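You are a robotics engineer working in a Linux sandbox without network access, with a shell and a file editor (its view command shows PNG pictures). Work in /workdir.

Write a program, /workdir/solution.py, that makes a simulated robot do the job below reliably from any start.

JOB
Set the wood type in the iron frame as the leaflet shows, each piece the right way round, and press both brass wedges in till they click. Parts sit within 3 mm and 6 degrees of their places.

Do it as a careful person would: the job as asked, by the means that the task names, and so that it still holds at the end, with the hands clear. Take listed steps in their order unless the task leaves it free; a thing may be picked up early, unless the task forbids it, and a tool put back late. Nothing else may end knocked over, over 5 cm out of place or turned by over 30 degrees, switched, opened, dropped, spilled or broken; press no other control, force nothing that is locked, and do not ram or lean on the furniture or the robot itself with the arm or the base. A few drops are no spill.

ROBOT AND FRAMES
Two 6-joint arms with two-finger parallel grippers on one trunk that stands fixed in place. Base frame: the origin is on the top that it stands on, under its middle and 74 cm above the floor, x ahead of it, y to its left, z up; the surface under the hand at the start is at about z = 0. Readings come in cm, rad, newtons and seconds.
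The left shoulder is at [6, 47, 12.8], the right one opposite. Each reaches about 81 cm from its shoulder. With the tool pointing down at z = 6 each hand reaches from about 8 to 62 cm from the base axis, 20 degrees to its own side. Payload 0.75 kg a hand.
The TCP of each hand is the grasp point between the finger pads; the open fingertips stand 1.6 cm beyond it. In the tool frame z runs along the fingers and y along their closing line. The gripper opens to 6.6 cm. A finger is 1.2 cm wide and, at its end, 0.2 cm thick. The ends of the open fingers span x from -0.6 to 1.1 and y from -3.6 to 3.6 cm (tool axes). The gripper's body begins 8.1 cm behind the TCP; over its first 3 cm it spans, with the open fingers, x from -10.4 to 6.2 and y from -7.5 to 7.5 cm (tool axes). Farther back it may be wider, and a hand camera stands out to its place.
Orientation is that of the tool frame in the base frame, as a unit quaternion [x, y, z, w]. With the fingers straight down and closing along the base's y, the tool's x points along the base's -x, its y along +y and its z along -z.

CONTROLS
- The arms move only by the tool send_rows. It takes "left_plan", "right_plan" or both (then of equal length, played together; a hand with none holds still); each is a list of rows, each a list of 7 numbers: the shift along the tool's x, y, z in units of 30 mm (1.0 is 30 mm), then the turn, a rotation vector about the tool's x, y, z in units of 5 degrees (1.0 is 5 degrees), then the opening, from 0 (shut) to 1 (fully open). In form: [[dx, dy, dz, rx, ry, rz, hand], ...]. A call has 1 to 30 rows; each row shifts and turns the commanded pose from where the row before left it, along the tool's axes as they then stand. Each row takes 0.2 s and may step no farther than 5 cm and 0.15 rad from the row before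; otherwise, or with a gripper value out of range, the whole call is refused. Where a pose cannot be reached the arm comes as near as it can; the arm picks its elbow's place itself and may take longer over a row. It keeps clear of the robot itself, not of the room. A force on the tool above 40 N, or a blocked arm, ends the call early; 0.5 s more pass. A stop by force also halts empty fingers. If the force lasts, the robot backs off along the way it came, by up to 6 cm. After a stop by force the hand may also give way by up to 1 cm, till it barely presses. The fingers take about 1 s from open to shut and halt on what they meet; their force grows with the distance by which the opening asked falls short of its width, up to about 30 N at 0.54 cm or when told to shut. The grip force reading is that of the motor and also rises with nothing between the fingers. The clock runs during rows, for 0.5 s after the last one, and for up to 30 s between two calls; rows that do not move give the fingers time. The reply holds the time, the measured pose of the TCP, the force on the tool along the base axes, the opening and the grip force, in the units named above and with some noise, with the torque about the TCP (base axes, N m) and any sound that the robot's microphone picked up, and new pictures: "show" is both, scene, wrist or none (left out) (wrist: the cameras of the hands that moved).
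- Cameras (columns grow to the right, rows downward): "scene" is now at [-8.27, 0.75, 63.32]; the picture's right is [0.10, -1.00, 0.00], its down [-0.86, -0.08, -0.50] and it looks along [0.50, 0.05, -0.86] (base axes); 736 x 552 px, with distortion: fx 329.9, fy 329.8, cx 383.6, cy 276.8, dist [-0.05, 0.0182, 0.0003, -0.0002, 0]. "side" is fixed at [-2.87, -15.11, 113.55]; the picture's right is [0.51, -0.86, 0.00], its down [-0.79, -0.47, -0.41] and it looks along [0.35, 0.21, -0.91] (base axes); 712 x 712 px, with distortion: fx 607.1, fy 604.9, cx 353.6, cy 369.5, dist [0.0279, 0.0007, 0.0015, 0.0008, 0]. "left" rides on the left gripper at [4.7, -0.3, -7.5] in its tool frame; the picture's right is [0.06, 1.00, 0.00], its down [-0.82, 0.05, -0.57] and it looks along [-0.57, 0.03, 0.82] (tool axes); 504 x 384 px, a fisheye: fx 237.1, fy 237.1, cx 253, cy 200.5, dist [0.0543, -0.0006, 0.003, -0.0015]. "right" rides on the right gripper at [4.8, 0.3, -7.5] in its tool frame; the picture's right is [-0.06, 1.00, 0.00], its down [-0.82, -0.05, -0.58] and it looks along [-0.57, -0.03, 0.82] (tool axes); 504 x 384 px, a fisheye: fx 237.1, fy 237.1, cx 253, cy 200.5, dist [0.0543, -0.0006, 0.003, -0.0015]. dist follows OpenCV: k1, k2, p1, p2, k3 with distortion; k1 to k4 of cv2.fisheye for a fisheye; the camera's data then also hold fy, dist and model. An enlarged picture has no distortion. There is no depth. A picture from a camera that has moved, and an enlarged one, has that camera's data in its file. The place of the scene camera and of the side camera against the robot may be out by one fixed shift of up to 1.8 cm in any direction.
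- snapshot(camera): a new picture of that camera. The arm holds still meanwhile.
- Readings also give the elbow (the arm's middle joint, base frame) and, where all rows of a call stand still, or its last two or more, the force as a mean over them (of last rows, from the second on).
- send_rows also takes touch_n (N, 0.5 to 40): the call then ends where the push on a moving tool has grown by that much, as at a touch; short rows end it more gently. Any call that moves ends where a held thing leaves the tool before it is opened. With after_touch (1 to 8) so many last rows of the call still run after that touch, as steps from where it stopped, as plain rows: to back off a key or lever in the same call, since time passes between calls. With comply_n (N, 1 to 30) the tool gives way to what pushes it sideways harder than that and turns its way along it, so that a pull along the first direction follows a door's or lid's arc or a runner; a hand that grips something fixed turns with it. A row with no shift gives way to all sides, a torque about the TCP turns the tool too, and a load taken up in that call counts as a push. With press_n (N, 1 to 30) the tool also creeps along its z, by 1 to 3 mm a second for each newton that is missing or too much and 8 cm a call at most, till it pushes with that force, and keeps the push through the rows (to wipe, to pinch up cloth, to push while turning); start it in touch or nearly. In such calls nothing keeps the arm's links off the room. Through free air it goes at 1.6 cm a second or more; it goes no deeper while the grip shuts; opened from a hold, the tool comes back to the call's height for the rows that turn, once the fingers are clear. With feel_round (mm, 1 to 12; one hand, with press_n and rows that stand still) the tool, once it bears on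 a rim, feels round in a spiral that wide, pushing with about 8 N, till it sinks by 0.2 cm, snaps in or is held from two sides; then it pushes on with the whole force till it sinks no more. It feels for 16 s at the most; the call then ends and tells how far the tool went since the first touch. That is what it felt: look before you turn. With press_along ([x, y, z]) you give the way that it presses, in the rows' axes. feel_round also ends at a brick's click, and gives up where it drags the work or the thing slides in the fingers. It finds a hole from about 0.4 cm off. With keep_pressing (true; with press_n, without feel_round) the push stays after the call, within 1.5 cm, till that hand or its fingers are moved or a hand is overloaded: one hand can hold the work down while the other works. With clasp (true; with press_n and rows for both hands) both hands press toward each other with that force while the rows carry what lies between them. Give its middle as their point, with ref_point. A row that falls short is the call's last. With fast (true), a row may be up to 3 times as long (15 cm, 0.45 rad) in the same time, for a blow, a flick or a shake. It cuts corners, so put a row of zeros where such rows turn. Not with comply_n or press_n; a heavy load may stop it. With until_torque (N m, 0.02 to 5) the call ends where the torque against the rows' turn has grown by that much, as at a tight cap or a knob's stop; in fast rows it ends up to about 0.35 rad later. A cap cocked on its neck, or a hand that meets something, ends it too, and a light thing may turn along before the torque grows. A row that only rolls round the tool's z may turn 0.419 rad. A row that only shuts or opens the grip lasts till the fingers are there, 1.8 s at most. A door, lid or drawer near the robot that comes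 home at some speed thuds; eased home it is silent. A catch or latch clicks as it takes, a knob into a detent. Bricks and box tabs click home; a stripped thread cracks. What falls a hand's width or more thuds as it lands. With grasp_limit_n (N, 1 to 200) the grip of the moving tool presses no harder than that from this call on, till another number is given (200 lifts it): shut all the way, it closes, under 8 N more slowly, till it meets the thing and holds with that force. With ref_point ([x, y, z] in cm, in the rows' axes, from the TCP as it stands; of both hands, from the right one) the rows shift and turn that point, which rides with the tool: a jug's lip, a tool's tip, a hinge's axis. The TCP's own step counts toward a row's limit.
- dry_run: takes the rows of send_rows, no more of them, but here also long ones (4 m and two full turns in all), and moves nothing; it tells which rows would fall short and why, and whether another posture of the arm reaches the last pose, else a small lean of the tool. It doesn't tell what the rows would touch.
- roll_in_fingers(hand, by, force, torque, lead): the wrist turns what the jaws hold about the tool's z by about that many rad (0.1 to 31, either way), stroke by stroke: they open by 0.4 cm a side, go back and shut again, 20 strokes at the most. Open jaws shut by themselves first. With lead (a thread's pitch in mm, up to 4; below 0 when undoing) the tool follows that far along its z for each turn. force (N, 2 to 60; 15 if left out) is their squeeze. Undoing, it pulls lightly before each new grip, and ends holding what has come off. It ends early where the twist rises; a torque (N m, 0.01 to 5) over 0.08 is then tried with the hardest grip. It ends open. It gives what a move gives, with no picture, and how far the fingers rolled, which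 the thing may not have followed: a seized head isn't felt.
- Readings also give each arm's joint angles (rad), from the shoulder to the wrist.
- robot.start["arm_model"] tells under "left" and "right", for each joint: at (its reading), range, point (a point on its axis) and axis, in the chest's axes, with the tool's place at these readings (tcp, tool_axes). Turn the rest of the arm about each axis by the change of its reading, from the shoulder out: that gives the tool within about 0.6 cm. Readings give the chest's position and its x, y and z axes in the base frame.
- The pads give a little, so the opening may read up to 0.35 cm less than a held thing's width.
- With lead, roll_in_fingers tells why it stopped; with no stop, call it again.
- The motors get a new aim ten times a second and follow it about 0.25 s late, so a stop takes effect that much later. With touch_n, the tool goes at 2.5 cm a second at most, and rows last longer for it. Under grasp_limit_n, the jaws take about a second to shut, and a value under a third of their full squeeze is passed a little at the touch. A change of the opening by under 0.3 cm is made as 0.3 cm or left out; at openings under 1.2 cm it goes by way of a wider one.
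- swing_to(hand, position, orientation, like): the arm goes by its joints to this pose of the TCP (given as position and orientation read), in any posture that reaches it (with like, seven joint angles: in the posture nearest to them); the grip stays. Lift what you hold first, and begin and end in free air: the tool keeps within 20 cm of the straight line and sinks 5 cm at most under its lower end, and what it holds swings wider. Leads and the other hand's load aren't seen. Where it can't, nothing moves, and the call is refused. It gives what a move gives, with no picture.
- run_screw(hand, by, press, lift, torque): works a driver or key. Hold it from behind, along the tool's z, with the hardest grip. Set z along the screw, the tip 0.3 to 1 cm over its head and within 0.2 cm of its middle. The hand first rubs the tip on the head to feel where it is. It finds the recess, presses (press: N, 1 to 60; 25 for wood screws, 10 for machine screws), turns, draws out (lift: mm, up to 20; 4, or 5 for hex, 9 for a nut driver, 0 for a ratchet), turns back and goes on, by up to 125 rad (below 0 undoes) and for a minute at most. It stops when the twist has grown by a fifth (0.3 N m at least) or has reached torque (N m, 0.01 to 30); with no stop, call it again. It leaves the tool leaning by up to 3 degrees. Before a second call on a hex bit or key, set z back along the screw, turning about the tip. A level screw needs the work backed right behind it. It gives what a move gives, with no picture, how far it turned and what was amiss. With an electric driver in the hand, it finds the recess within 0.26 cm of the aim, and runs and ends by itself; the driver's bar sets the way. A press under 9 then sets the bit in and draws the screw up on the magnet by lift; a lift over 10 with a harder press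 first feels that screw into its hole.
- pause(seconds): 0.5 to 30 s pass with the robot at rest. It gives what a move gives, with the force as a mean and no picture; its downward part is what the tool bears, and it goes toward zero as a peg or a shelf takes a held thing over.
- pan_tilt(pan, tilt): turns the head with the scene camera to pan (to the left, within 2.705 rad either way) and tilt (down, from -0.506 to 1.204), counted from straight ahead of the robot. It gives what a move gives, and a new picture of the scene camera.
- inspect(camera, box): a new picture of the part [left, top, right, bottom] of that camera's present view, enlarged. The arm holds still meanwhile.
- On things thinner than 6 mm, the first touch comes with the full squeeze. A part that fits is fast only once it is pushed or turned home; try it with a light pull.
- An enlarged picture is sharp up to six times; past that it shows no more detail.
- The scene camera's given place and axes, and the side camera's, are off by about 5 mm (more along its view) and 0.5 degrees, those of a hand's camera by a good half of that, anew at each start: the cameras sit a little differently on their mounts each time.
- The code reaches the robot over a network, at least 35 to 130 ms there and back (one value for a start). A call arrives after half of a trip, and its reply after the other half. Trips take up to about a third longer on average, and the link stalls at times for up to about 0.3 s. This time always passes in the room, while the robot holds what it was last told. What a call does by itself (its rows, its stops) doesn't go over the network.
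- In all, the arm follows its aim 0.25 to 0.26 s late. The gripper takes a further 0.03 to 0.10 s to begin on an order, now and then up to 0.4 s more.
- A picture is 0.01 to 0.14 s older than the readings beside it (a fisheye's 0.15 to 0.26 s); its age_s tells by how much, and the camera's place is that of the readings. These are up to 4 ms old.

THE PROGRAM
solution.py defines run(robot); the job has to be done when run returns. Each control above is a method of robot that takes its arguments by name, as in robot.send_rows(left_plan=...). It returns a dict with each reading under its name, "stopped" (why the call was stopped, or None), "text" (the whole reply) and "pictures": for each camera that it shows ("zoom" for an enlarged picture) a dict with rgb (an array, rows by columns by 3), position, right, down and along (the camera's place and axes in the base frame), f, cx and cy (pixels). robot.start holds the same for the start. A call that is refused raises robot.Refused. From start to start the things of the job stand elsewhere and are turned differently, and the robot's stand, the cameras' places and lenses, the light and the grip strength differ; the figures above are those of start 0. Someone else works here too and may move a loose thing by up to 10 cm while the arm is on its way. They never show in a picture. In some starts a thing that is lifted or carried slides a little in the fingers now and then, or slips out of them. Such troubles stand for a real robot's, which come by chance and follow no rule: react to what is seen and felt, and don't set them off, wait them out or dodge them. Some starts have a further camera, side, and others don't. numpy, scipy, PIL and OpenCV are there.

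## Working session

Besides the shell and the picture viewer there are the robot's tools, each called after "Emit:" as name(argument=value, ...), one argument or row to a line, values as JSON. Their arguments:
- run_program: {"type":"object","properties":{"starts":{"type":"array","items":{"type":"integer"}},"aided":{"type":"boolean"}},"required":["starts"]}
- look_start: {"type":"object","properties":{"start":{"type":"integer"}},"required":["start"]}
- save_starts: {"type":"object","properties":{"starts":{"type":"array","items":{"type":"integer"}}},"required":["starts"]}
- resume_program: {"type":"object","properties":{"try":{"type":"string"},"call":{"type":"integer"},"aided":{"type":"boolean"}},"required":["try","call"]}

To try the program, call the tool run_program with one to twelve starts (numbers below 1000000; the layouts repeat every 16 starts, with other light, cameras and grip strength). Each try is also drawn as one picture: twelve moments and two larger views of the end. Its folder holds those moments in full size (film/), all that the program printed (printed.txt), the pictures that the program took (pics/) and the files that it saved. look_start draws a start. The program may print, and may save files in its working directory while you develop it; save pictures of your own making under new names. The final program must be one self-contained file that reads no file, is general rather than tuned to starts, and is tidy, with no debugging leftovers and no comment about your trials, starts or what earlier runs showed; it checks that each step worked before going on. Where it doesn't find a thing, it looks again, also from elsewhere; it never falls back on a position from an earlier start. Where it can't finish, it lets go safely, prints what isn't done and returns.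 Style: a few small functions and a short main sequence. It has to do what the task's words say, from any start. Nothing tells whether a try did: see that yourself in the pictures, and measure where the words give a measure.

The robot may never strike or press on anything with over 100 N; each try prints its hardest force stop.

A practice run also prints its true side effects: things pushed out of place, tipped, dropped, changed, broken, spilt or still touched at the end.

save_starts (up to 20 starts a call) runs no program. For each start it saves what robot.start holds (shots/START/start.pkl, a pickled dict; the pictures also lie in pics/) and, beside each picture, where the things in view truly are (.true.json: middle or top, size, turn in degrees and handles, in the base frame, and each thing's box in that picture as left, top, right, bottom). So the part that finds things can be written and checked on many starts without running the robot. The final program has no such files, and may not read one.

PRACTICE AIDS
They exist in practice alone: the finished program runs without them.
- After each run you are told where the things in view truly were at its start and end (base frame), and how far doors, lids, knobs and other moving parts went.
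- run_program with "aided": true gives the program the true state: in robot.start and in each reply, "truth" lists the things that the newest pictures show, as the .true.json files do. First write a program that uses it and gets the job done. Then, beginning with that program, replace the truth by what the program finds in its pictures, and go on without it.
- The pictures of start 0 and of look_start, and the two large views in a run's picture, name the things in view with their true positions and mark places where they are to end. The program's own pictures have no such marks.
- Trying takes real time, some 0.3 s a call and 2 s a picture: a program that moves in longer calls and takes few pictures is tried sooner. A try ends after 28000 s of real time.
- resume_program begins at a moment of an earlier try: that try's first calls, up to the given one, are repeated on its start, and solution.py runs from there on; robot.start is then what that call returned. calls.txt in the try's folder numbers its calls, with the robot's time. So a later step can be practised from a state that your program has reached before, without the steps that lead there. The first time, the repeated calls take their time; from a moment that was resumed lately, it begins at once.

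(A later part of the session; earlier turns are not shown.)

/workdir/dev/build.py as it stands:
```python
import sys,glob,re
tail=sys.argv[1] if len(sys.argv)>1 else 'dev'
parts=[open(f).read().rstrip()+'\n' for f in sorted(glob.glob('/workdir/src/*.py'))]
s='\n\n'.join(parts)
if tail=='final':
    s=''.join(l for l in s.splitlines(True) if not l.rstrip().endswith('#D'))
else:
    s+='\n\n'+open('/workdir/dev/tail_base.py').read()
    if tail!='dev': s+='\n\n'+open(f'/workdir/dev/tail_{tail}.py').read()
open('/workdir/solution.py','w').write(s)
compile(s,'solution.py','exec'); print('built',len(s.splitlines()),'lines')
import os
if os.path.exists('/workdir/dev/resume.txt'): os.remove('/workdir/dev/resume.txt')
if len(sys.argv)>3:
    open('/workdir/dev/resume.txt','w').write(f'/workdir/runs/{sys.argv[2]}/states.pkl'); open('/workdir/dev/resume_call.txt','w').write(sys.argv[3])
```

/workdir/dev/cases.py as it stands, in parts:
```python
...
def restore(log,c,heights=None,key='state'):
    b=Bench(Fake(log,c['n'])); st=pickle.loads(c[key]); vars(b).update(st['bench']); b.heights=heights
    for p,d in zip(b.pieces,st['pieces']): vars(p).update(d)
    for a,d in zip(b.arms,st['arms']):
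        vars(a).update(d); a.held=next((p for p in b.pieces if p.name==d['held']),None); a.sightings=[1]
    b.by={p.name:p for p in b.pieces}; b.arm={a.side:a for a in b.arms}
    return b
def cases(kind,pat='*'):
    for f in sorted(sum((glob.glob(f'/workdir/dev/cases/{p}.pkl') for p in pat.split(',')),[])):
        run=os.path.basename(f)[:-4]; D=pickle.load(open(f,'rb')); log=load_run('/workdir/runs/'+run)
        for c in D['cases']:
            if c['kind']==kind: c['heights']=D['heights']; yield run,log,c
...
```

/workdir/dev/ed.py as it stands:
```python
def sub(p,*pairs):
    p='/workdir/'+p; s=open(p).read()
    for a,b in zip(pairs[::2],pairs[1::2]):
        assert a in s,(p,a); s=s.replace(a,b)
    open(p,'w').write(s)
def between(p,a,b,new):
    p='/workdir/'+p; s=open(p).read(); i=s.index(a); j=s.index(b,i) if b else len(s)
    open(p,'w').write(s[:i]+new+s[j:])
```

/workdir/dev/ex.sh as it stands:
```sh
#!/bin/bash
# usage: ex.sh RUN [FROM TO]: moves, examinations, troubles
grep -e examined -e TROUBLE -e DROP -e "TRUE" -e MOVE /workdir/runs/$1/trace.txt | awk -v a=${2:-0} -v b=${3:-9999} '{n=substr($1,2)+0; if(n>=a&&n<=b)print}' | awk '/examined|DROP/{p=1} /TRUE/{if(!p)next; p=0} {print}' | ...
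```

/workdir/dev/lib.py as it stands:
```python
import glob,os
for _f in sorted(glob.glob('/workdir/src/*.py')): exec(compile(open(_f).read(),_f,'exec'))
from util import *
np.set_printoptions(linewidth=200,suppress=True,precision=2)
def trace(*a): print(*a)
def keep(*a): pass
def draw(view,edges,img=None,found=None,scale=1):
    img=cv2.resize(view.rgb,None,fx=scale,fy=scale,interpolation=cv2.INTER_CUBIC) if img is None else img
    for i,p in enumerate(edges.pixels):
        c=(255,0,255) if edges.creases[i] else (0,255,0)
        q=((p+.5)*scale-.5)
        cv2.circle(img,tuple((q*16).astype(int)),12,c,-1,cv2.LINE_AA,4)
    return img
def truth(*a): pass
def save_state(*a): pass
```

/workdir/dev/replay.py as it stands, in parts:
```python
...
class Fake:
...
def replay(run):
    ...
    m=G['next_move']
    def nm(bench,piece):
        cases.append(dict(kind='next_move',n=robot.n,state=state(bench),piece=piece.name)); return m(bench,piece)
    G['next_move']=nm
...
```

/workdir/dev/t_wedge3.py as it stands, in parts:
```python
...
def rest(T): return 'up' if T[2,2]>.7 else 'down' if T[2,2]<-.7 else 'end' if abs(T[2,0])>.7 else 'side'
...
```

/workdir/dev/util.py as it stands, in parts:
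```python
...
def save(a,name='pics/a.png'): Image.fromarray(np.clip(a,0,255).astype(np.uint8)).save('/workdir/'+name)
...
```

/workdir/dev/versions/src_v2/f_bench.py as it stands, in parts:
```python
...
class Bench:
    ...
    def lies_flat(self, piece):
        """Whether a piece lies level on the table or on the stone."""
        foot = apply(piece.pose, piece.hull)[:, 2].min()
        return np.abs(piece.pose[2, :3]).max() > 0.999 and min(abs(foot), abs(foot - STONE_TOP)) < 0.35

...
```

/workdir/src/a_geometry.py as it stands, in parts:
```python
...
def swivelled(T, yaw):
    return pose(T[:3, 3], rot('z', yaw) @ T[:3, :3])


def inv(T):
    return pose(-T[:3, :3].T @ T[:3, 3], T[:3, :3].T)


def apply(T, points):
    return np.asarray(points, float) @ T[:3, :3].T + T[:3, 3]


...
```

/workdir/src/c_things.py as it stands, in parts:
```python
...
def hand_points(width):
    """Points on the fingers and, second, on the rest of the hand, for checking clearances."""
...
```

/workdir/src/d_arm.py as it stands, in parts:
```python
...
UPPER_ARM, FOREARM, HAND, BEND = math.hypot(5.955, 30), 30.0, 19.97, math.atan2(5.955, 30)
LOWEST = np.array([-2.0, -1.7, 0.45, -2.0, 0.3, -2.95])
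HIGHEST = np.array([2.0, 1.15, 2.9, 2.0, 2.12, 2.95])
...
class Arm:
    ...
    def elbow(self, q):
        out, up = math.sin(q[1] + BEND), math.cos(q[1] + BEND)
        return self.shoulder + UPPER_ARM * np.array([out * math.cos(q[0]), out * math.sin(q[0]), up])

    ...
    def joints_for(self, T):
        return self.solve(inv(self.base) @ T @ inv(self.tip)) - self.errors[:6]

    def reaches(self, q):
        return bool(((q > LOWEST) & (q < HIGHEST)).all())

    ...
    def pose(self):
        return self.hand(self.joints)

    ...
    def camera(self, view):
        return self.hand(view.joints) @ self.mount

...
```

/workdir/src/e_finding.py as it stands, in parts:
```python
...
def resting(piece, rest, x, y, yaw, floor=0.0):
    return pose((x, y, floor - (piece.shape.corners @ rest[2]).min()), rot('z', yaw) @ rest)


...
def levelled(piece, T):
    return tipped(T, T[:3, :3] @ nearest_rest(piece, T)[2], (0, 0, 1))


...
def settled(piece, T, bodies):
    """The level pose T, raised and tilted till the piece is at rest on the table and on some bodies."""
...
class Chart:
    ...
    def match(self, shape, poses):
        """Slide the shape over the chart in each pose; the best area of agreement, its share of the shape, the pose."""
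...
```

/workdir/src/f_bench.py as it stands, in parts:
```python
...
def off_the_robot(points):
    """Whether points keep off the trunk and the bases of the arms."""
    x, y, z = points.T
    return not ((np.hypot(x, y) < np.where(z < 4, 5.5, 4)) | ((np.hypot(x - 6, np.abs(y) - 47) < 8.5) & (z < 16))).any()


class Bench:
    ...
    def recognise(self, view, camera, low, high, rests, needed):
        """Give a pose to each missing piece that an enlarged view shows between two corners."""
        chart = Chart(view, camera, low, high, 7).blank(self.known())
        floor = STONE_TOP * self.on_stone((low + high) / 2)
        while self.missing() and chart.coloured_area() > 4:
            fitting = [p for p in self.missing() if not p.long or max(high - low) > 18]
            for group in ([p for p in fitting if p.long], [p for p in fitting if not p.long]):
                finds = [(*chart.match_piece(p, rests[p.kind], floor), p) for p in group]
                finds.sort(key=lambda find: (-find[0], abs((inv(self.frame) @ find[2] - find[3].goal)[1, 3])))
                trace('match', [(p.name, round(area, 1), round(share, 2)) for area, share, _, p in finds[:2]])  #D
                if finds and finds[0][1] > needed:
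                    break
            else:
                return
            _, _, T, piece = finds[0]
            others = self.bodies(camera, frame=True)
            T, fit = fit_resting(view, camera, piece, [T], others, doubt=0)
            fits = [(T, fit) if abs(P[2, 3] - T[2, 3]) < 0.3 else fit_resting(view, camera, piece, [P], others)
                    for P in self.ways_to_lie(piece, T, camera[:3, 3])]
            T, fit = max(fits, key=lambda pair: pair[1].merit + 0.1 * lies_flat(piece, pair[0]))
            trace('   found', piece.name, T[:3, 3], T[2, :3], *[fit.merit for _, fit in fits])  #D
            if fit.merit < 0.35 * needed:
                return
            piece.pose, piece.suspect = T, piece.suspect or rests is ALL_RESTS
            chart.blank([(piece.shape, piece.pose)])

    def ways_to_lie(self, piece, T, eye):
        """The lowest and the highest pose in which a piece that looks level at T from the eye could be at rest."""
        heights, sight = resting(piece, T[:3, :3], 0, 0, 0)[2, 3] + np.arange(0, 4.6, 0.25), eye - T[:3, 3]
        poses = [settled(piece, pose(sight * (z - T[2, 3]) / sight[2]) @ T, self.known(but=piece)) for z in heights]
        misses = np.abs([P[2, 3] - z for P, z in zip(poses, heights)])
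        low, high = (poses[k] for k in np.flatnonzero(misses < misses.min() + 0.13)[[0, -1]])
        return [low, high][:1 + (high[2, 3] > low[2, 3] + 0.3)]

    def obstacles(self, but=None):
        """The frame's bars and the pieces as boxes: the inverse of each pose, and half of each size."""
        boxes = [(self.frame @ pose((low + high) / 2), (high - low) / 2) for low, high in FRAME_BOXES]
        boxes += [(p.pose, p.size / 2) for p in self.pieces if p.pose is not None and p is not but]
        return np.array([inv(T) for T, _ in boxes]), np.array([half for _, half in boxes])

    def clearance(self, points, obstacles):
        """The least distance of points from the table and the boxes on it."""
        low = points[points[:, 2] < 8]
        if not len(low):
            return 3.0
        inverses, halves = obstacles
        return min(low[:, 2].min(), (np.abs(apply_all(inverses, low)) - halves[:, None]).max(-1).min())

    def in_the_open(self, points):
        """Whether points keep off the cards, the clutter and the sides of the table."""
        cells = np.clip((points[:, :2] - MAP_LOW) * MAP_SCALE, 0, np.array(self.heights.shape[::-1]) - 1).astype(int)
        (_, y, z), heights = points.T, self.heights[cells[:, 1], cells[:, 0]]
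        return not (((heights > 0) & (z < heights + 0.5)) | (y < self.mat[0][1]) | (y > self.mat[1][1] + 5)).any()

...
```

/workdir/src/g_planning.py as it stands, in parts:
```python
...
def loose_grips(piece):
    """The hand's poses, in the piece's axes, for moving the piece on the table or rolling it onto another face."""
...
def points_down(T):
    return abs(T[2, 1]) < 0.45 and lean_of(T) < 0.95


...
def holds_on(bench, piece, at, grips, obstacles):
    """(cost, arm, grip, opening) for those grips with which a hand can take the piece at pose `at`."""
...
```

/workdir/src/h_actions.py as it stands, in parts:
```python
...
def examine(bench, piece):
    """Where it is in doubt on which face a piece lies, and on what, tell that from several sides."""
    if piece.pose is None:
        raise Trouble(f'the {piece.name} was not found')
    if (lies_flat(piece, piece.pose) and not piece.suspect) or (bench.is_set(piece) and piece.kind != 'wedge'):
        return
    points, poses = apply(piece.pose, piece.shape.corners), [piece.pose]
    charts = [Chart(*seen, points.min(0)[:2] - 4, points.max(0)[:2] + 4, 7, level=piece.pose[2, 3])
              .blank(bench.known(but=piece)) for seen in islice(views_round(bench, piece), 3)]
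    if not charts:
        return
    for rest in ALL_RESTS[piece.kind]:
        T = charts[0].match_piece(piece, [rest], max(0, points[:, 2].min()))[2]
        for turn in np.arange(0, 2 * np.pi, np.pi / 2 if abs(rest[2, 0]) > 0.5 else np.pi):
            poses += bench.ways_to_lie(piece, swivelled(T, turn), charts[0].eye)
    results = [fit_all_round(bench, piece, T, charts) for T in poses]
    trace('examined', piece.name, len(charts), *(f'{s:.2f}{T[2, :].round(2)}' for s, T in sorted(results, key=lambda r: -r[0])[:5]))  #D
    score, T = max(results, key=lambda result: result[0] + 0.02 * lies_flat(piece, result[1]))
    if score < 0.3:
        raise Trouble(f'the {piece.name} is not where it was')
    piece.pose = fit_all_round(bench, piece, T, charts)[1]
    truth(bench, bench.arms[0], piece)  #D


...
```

```bash
cd /workdir && dev/ex.sh 034_start0 | cut -c1-150; grep -n -e match -e found -e TROUBLE runs/034_start0/trace.txt | tail -32 | cut -c1-150; echo; dev/ex.sh 034_start4 | cut -c1-150 | sed -n 12,40p; grep pushed runs/034_start4/trace.txt
```

```text
[66 167] MOVE strip right final 1.57 2.85 33.00 33.00
[79 202] DROP strip
[79 202] TRUE strip [36.2, 0.7, 3.5] -85.00 tilt 90 d [ 2.28 -2.85 -4.98]
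[79 202] TROUBLE DROPPED strip
[112 262] examined strip 3 0.87[0.1 0.99 0.09 3.39] 0.84[0.1 0.99 0.1 3.18] 0.73[-0.08 0.98 -0.2 3.41] 0.67[-0.09 0.33 -0.94 3.9 ] 0.66
[112 262] TRUE strip [36.2, 0.7, 3.5] -85.00 tilt 90 d [ 1.2 -0.64 0.11]
[112 262] MOVE strip left [14. 8. 0.63] 3.65 3.90 7.56 0.00
[143 349] examined strip 3 0.85[0 1. 0 0.64] 0.85[0 1. 0 0.64] 0.76[0 1. 0 0.63] 0.64[ 0 0 -1. 1.15] 0.57[0 0 -1. 1.15]
[143 349] TRUE strip [13.3, 6.6, 0.6] 140.00 tilt 90 d [ 1.29 -0.69 -0.06]
[143 349] MOVE strip left [22. 0 16.] 3.60 3.90 19.00 48.04
[190 497] examined strip 3 0.66[0 0 1. 1.16] 0.66[0 0 1. 1.16] 0.66[0 0 1. 1.16] 0.57[0 0 -1. 1.14] 0.57[ 0 0 -1. 1.14]
[190 497] TRUE strip [18.4, -5.3, 1.2] 90.00 tilt 0 d [ 1.46 -0.59 0.03]
[190 497] MOVE strip left final 0.50 2.85 0.00 0.00
[226 578] MOVE far stick right final 1.15 3.70 22.00 22.00
[241 623] DROP far stick
[241 623] TRUE spacing stick [31.9, -10.8, 3.3] 119.00 tilt 16 d [ 5.46 -0.6 -5.63]
[241 623] TROUBLE DROPPED far stick
[291 721] examined far stick 3 0.75[ 0 0 1. 0.71] 0.75[0 0 1. 0.71] 0.75[0 0 1. 0.71] 0.65[ 0 1. 0 1.05] 0.63[0 1. 0 1.05]
[291 721] TRUE spacing stick [35.8, -22.5, 0.7] -2.00 tilt 0 d [ 1.24 -0.51 -0.01]
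[291 721] MOVE far stick right final 1.70 3.70 22.00 22.00
[335 824] TROUBLE the near stick was not found
[377 893] TROUBLE the near stick was not found
[418 960] TROUBLE the near stick was not found
[460 1028] TROUBLE the near stick was not found
777:[441 982] match []
778:[441 982] match []
779:[441 982] match []
780:[441 982] match [('near stick', 47.4, np.float32(0.83))]
782:[441 982]    found near stick [32.39 -9.19  3.61] [ 0.24 -0.12  0.96] 0.14
783:[441 982] match [('near stick', 45.8, np.float32(0.82))]
785:[441 982]    found near stick [31.9  -7.25  3.65] [ 0.27 -0.13  0.96] 0.11
786:[441 982] match []
787:[441 982] match []
788:[441 982] match [('near stick', 49.5, np.float32(0.83))]
790:[441 982]    found near stick [32.43 -9.18  3.57] [ 0.25 -0.03  0.97] 0.13
791:[441 982] match [('near stick', 23.1, 0.52)]
793:[441 982]    found near stick [28.13  2.14  3.7 ] [-0.16 -0.59  0.79] 0.12
794:[441 982] match []
795:[441 982] match []
796:[441 982] match [('near stick', 47.4, np.float32(0.83))]
798:[441 982]    found near stick [32.39 -9.19  3.61] [ 0.24 -0.12  0.96] 0.14
799:[441 982] match [('near stick', 45.8, np.float32(0.82))]
801:[441 982]    found near stick [31.9  -7.25  3.65] [ 0.27 -0.13  0.96] 0.11
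802:[441 982] match []
803:[441 982] match []
804:[441 982] match [('near stick', 49.5, np.float32(0.83))]
806:[441 982]    found near stick [32.43 -9.18  3.57] [ 0.25 -0.03  0.97] 0.13
812:[451 1007] match [('near stick', 0.0, 0.0)]
813:[451 1007] match []
814:[451 1007] match [('near stick', 0.0, 0.0)]
815:[451 1007] match []
818:[454 1017] match []
819:[454 1017] match []
820:[454 1017] match []
821:[454 1017] match []
825:[460 1028] TROUBLE the near stick was not found

[194 514] TRUE strip [12.5, 28.3, 1.2] 0.00 tilt 0 d [-0.74 -1.52 0.01]
[194 514] MOVE strip left final 0.58 2.85 11.00 11.00
[225 578] MOVE far stick right final 0.19 3.70 0.00 0.00
[242 631] DROP far stick
[242 631] TRUE spacing stick [30.8, -0.1, 2.7] -97.00 tilt 0 d [-0.33 -1.89 -6.51]
[242 631] TROUBLE DROPPED far stick
[272 683] TROUBLE the far stick does not close up
[296 723] TROUBLE the far stick does not close up
[319 766] examined far stick 3 0.80[0 0 1. 2.72] 0.80[0 0 1. 2.72] 0.80[0 0 1. 2.72] 0.75[0 1. 0 3.05] 0.75[ 0 1. 0 3.05]
[319 766] TRUE spacing stick [31.8, -1.0, 2.7] -97.00 tilt 0 d [-0.68 -1.72 -0.04]
[319 766] MOVE far stick left final 0.70 2.70 0.00 0.00
[368 858] MOVE near stick right final 0.01 3.70 0.00 0.00
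[385 904] DROP near stick
[385 904] TRUE spacing stick [24.0, -3.9, 4.1] 90.00 tilt 0 d [ 0.53 -1.86 -4.98]
[385 904] TROUBLE DROPPED near stick
[409 950] examined near stick 3 0.89[ 0 -0.04 1. 4.12] 0.89[0 0.04 1. 4.12] 0.89[0 -0.05 1. 4.12] 0.82[0 0.57 0.82 4.76] 0.82[ 0.01 0.7
[409 950] TRUE spacing stick [24.0, -3.9, 4.1] 90.00 tilt 0 d [-0.74 -1.73 -0.02]
[409 950] MOVE near stick left [14. -4. 0.7] -0.49 3.70 2.22 0.00
[446 1062] examined near stick 3 0.76[0 0 1. 0.71] 0.75[ 0 0 1. 0.71] 0.75[0 0 1. 0.71] 0.62[0 1. 0 1.05] 0.62[ 0 1. 0 1.05]
[446 1062] TRUE spacing stick [12.3, -3.5, 0.7] 90.00 tilt 0 d [-0.51 -1.67 -0.02]
[446 1062] MOVE near stick left final 0.01 3.70 0.00 0.00
[270 679] pushed [0.67 0.33 0.86] [0.  1.9 0.7] [-12.5  12.    4.2] 1.57
[294 719] pushed [0.56 0.44 0.98] [0.  1.9 0.7] [-15.1  18.3   3.6] 1.46
[366 854] pushed [0.29 1.69 1.03] [0.  1.9 0.7] [-7.7 11.6  1.9] 0.21
```

```bash
cd /workdir/dev && export OMP_NUM_THREADS=1; python - <<'E'
s=open('replay.py').read()
s=s.replace("def nm(bench,piece):","def nm(bench,piece,*a):").replace("return m(bench,piece)","return m(bench,piece,*a)")
open('replay.py','w').write(s)
E
python replay.py 034_start0 034_start3 | grep runs; cd ..; dev/ex.sh 034_start3 | cut -c1-150 | tail -32
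```

```text
/workdir/runs/034_start0 461 462 43
/workdir/runs/034_start3 561 562 84
[197 468] TRUE strip [15.0, 19.5, 0.6] 43.00 tilt 90 d [ 0.5 1.07 -0.02]
[197 468] MOVE strip left [22. 0 16.] 3.61 3.90 19.00 48.04
[240 615] examined strip 3 0.74[ 0 0 1. 1.12] 0.74[ 0 0 1. 1.12] 0.74[0 0 1. 1.12] 0.56[0 0 -1. 1.15] 0.56[ 0 0 -1. 1.15]
[240 615] TRUE strip [30.4, -20.4, 1.2] 0.00 tilt 0 d [0.55 1.19 0.11]
[240 615] MOVE strip right final 1.67 2.85 0.00 0.00
[268 671] MOVE far stick right final 0.01 3.70 0.00 0.00
[285 707] DROP far stick
[285 707] TRUE spacing stick [25.3, -2.1, 3.8] 95.00 tilt 90 d [ 0.19 2.52 -5.66]
[285 707] TROUBLE DROPPED far stick
[310 753] examined far stick 3 0.86[-0.07 -0.54 0.84 3.43] 0.86[-0.06 1. 0.03 3.77] 0.86[0.07 0.47 0.88 3.28] 0.86[ 0.06 1. -0.03 3.77]
[310 753] TRUE spacing stick [25.3, -2.1, 3.8] 95.00 tilt 90 d [0.62 1.03 0.31]
[310 753] TROUBLE no hand can get at the far stick
[334 823] examined far stick 3 0.87[-0.07 -0.54 0.84 3.49] 0.87[0.07 0.54 0.84 3.49] 0.86[-0.07 -0.54 0.84 3.46] 0.86[ 0.06 1. -0.03 3.
[334 823] TRUE spacing stick [25.3, -2.1, 3.8] 95.00 tilt 90 d [0.57 1.14 0.16]
[334 823] TROUBLE no hand can get at the far stick
[358 892] examined far stick 3 0.86[-0.06 1. 0.03 3.76] 0.86[ 0.06 1. -0.03 3.76] 0.86[-0.07 -0.54 0.84 3.44] 0.85[0.07 0.49 0.87 3.27]
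[358 892] TRUE spacing stick [25.3, -2.1, 3.8] 95.00 tilt 90 d [0.53 1.2 0.04]
[358 892] MOVE far stick left [14. 20 1.05] 2.94 3.00 3.86 0.00
[394 996] examined far stick 3 0.86[ 0 1. 0 1.05] 0.86[0 1. 0 1.05] 0.86[0 1. 0 1.05] 0.59[ 0 0 1. 0.7] 0.59[0 0 1. 0.7]
[394 996] TRUE spacing stick [15.1, 19.4, 1.1] -130.00 tilt 90 d [0.42 1.01 0.05]
[394 996] MOVE far stick left [22. 0 16.] 3.76 3.00 19.00 48.04
[447 1179] examined far stick 3 0.79[0 0 1. 0.68] 0.79[0 0 1. 0.68] 0.79[0 0 1. 0.68] 0.70[0 1. 0 1.05] 0.70[0 1. 0 1.05]
[447 1179] TRUE spacing stick [30.3, -20.5, 0.7] -180.00 tilt 179 d [0.6 1.12 0.03]
[447 1179] MOVE far stick right final 0.60 3.70 0.00 0.00
[490 1262] MOVE near stick right final 0.07 3.70 0.00 0.00
[502 1296] DROP near stick
[502 1296] TRUE spacing stick [5.9, -2.4, 0.7] -91.00 tilt 180 d [ 1.1 -9.26 -8.63]
[502 1296] TROUBLE DROPPED near stick
[519 1310] TROUBLE no hand can get at the near stick
[533 1340] TROUBLE no hand can get at the near stick
[547 1371] TROUBLE no hand can get at the near stick
[561 1402] TROUBLE no hand can get at the near stick
```

```bash
cd /workdir/dev && export OMP_NUM_THREADS=1; cat > t_nm.py <<'E'
from cases import *
L=[x for x in cases('next_move',sys.argv[1])]
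run,log,c=L[-1]
b=restore(log,c,c['heights']); p=b.by[c['piece']]
print(p.name,p.pose, b.mat)
ob=b.obstacles(but=p)
print(len(list(holds_on(b,p,p.pose,loose_grips(p),ob))))
from collections import Counter
C=Counter()
for arm,grip in product(b.arms,loose_grips(p)):
    T=p.pose@grip
    if not points_down(T): continue
    q=arm.joints_for(T)
    if not arm.reaches(q): C['reach',tuple(np.flatnonzero((q<LOWEST)|(q>HIGHEST)))]+=1; continue
    fingers, body = (apply(T, points) for points in hand_points(2.7))
    forearm = np.linspace(apply(T, (0, 0, -HAND)), arm.elbow(q), 6)
    points = np.vstack([fingers, body, forearm - (0, 0, 4)])
    C[bool(np.hypot(*forearm[:, :2].T).min() > 9), off_the_robot(apply(inv(arm.base), points)), b.in_the_open(points), bool(b.clearance(fingers,ob)>.12),bool(b.clearance(body,ob)>.8)]+=1
print(C)
save(np.clip(c['heights']*60,0,255))
E
python t_nm.py 034_start3; grep -e found ../runs/034_start3/trace.txt | tail -3
```

```text
near stick [[ 0.02 -1.    0.    4.63]
 [ 1.    0.02 -0.   -1.75]
 [ 0.    0.    1.    0.7 ]
 [ 0.    0.    0.    1.  ]] (array([ -9.33, -68.33]), array([65.67, 68.67]))
0
Counter({('reach', (np.int64(5),)): 34, (False, False, False, True, True): 22, ('reach', (np.int64(1), np.int64(2), np.int64(4))): 14, ('reach', (np.int64(1), np.int64(2), np.int64(4), np.int64(5))): 13, ('reach', (np.int64(4),)): 13, ('reach', (np.int64(3),)): 8, ('reach', (np.int64(3), np.int64(5))): 8, ('reach', (np.int64(4), np.int64(5))): 6, ('reach', (np.int64(3), np.int64(4))): 4, (False, False, True, True, True): 4, ('reach', (np.int64(3), np.int64(4), np.int64(5))): 4, (True, False, False, True, True): 3, ('reach', (np.int64(1), np.int64(2))): 2, (True, False, True, True, True): 2, ('reach', (np.int64(1), np.int64(2), np.int64(5))): 1, (False, True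, True, True, True): 1, (False, False, False, False, False): 1})
[559 1402]    found A block [37.03 15.05  1.15] [-0.  0.  1.] 0.81
[560 1402]    found S block [35.85 22.67  1.15] [-0.  0.  1.] 0.73
[561 1402]    found near stick [ 4.63 -1.75  0.7 ] [0. 0. 1.] 0.70
```

```bash
cd /workdir/dev && export OMP_NUM_THREADS=1; cat t_survey.py; python - <<'E'
from ed import *
between('src/f_bench.py','    def ways_to_lie','    def obstacles','''    def ways_to_lie(self, piece, T, chart):
        """The lowest and the highest pose in which a piece that looks level at T in a chart could be at rest."""
        heights, sight = resting(piece, T[:3, :3], 0, 0, 0)[2, 3] + np.arange(0, 4.6, 0.25), chart.eye - T[:3, 3]
        known = self.known(but=piece)
        poses = [settled(piece, pose(sight * (z - T[2, 3]) / sight[2]) @ T, known) for z in heights]
        misses = np.abs([P[2, 3] - z for P, z in zip(poses, heights)])
        low, high = (poses[k] for k in np.flatnonzero(misses < misses.min() + 0.13)[[0, -1]])
        for P in [low, high][:1 + (high[2, 3] > low[2, 3] + 0.3)]:
            for _ in range(2 * (piece.long and not lies_flat(piece, P))):  # a slope looks like a turn
                P = chart.match(piece.shape, [swivelled(P, turn) for turn in np.arange(-0.2, 0.21, 0.025)])[2]
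                P = settled(piece, levelled(piece, P), known)
            yield P

''')
sub('src/f_bench.py',"self.ways_to_lie(piece, T, camera[:3, 3])","self.ways_to_lie(piece, T, chart)")
sub('src/h_actions.py',"charts[0].eye)","charts[0])")
E
```

```text
from cases import *
import time
pat=sys.argv[1]; verbose=len(sys.argv)>2
lib.trace=(lambda *a:print(*a) if 'found' in str(a[0]) else None) if verbose else (lambda *a:None)
for run,log,c in cases('survey',pat):
    if verbose and c['n'] not in eval(sys.argv[2]): continue
    b=restore(log,c,c['heights']); t=time.process_time()
    try: b.survey()
    except AssertionError as e: print('   diverged',e)
    old=pickle.loads(c['after'])['pieces'] if 'after' in c else None
    out=[]
    for p,o in zip(b.pieces,old or []):
        o=o['pose']
        if (p.pose is None)!=(o is None) or (o is not None and (np.abs(p.pose-o).max()>0.25)): out.append(f"{p.name}: {None if o is None else o[[0,1,2,2,2,2],[3,3,3,0,1,2]]} -> {None if p.pose is None else p.pose[[0,1,2,2,2,2],[3,3,3,0,1,2]]}")
    print(run,c['n'],'%.0fs'%(time.process_time()-t),*out,sep='\n     ' if out else ' ')
```

```bash
cd /workdir/dev && export OMP_NUM_THREADS=1; python t_survey.py 034_start0,031_start112 2>&1 | cut -c1-170
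```

```text
031_start112 7 9s
   diverged (97, 'pan_tilt', 'inspect')
031_start112
     80
     8s
     star block: [28.4  -6.25  4.35 -0.   -0.    1.  ] -> [15.87 28.46  1.15  0.    0.    1.  ]
     K block: [15.66 22.26  1.15  0.   -0.    1.  ] -> None
     A block: [25.74 47.43  1.15 -0.   -0.    1.  ] -> None
     heart block: [15.79 28.6   1.15  0.   -0.    1.  ] -> [17.78 14.33  1.15  0.    0.    1.  ]
   diverged (144, 'pan_tilt', 'inspect')
031_start112
     127
     8s
     diamond strip: [-5.82 76.64  0.62  0.    1.   -0.  ] -> None
     far stick: [ 35.46 -32.4    0.69  -0.    -0.     1.  ] -> [ 35.64 -22.18   0.7   -0.    -0.     1.  ]
     near stick: [ 35.66 -22.2    0.7   -0.    -0.     1.  ] -> [ 35.44 -32.37   0.69  -0.    -0.     1.  ]
     star block: [28.69 -6.52  4.35  0.    0.    1.  ] -> [15.88 28.46  1.15 -0.    0.    1.  ]
     K block: [15.66 22.26  1.15  0.   -0.    1.  ] -> None
     T block: [42.42 32.96  1.15  0.    0.    1.  ] -> None
     heart block: [27.14 -2.27  3.75 -0.    0.    1.  ] -> [17.78 14.34  1.15  0.    0.    1.  ]
     long wedge: [ 32.11 -43.89   0.9    0.     1.    -0.  ] -> [ 32.09 -43.86   0.9   -0.    -1.    -0.  ]
   diverged (174, 'pan_tilt', 'inspect')
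031_start112
     157
     7s
     diamond strip: [-5.81 76.68  0.62  0.    1.   -0.  ] -> None
     far stick: [ 35.51 -32.38   0.69  -0.    -0.     1.  ] -> None
     near stick: [ 35.69 -22.18   0.7   -0.    -0.     1.  ] -> [ 35.39 -32.34   0.7   -0.     0.     1.  ]
     star block: [28.88 -6.71  4.35 -0.   -0.    1.  ] -> [15.89 28.44  1.15  0.   -0.    1.  ]
     K block: [15.68 22.23  1.15  0.   -0.    1.  ] -> None
     A block: [25.75 47.42  1.15 -0.   -0.    1.  ] -> None
     T block: [42.4  32.94  1.15  0.    0.    1.  ] -> None
     heart block: [27.14 -2.27  3.75 -0.    0.    1.  ] -> [17.8  14.31  1.15 -0.   -0.    1.  ]
     long wedge: [ 32.18 -43.87   0.9   -0.    -1.    -0.  ] -> [ 32.13 -43.78   0.9    0.     1.     0.  ]
   diverged (205, 'pan_tilt', 'inspect')
031_start112
     188
     8s
     diamond strip: [-5.64 76.75  0.62  0.    1.   -0.  ] -> None
     star block: [28.69 -6.52  4.35  0.    0.    1.  ] -> [15.87 28.4   1.15 -0.   -0.    1.  ]
     K block: [15.66 22.22  1.15  0.   -0.    1.  ] -> None
     N block: [31.16 53.07  1.15  0.    0.    1.  ] -> None
     heart block: [26.49 -1.78  3.15  0.   -0.    1.  ] -> [17.8  14.31  1.15 -0.   -0.    1.  ]
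   diverged (237, 'pan_tilt', 'inspect')
031_start112
     220
     8s
     diamond strip: [-5.81 76.37  0.62  0.    1.   -0.  ] -> None
     star block: [28.24 -6.09  4.35 -0.   -0.    1.  ] -> [15.86 28.43  1.15  0.   -0.    1.  ]
     A block: [25.72 47.51  1.15  0.   -0.    1.  ] -> None
     H block: [30.58 27.1   1.15 -0.   -0.    1.  ] -> None
     T block: [42.4  33.    1.15  0.    0.    1.  ] -> None
     heart block: [26.48 -1.76  3.15  0.   -0.    1.  ] -> None
034_start0 7 8s
034_start0 84 15s
034_start0
     246
     8s
     near stick: None -> [32.48 -9.68  3.26  0.24 -0.09  0.97]
034_start0
     338
     9s
     near stick: None -> [32.36 -9.47  3.28  0.24 -0.09  0.97]
034_start0
     379
     9s
     near stick: None -> [32.39 -9.49  3.23  0.24 -0.09  0.97]
034_start0
     420
     9s
     near stick: None -> [32.42 -9.49  3.2   0.24 -0.09  0.97]
```

```bash
cd /workdir && cp -r src dev/versions/src_v4 && python dev/build.py && cat dev/judge.py
```

```text
built 2053 lines
"""Summarise runs: troubles and what was printed."""
import sys,glob,re
for run in sorted(sum((glob.glob('/workdir/runs/'+a+'*') for a in sys.argv[1:]),[])):
    print(run.split('/')[-1],'|',' | '.join(l.strip().replace('Looking again, because ','') for l in open(run+'/printed.txt') if l.strip())[:400])
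```

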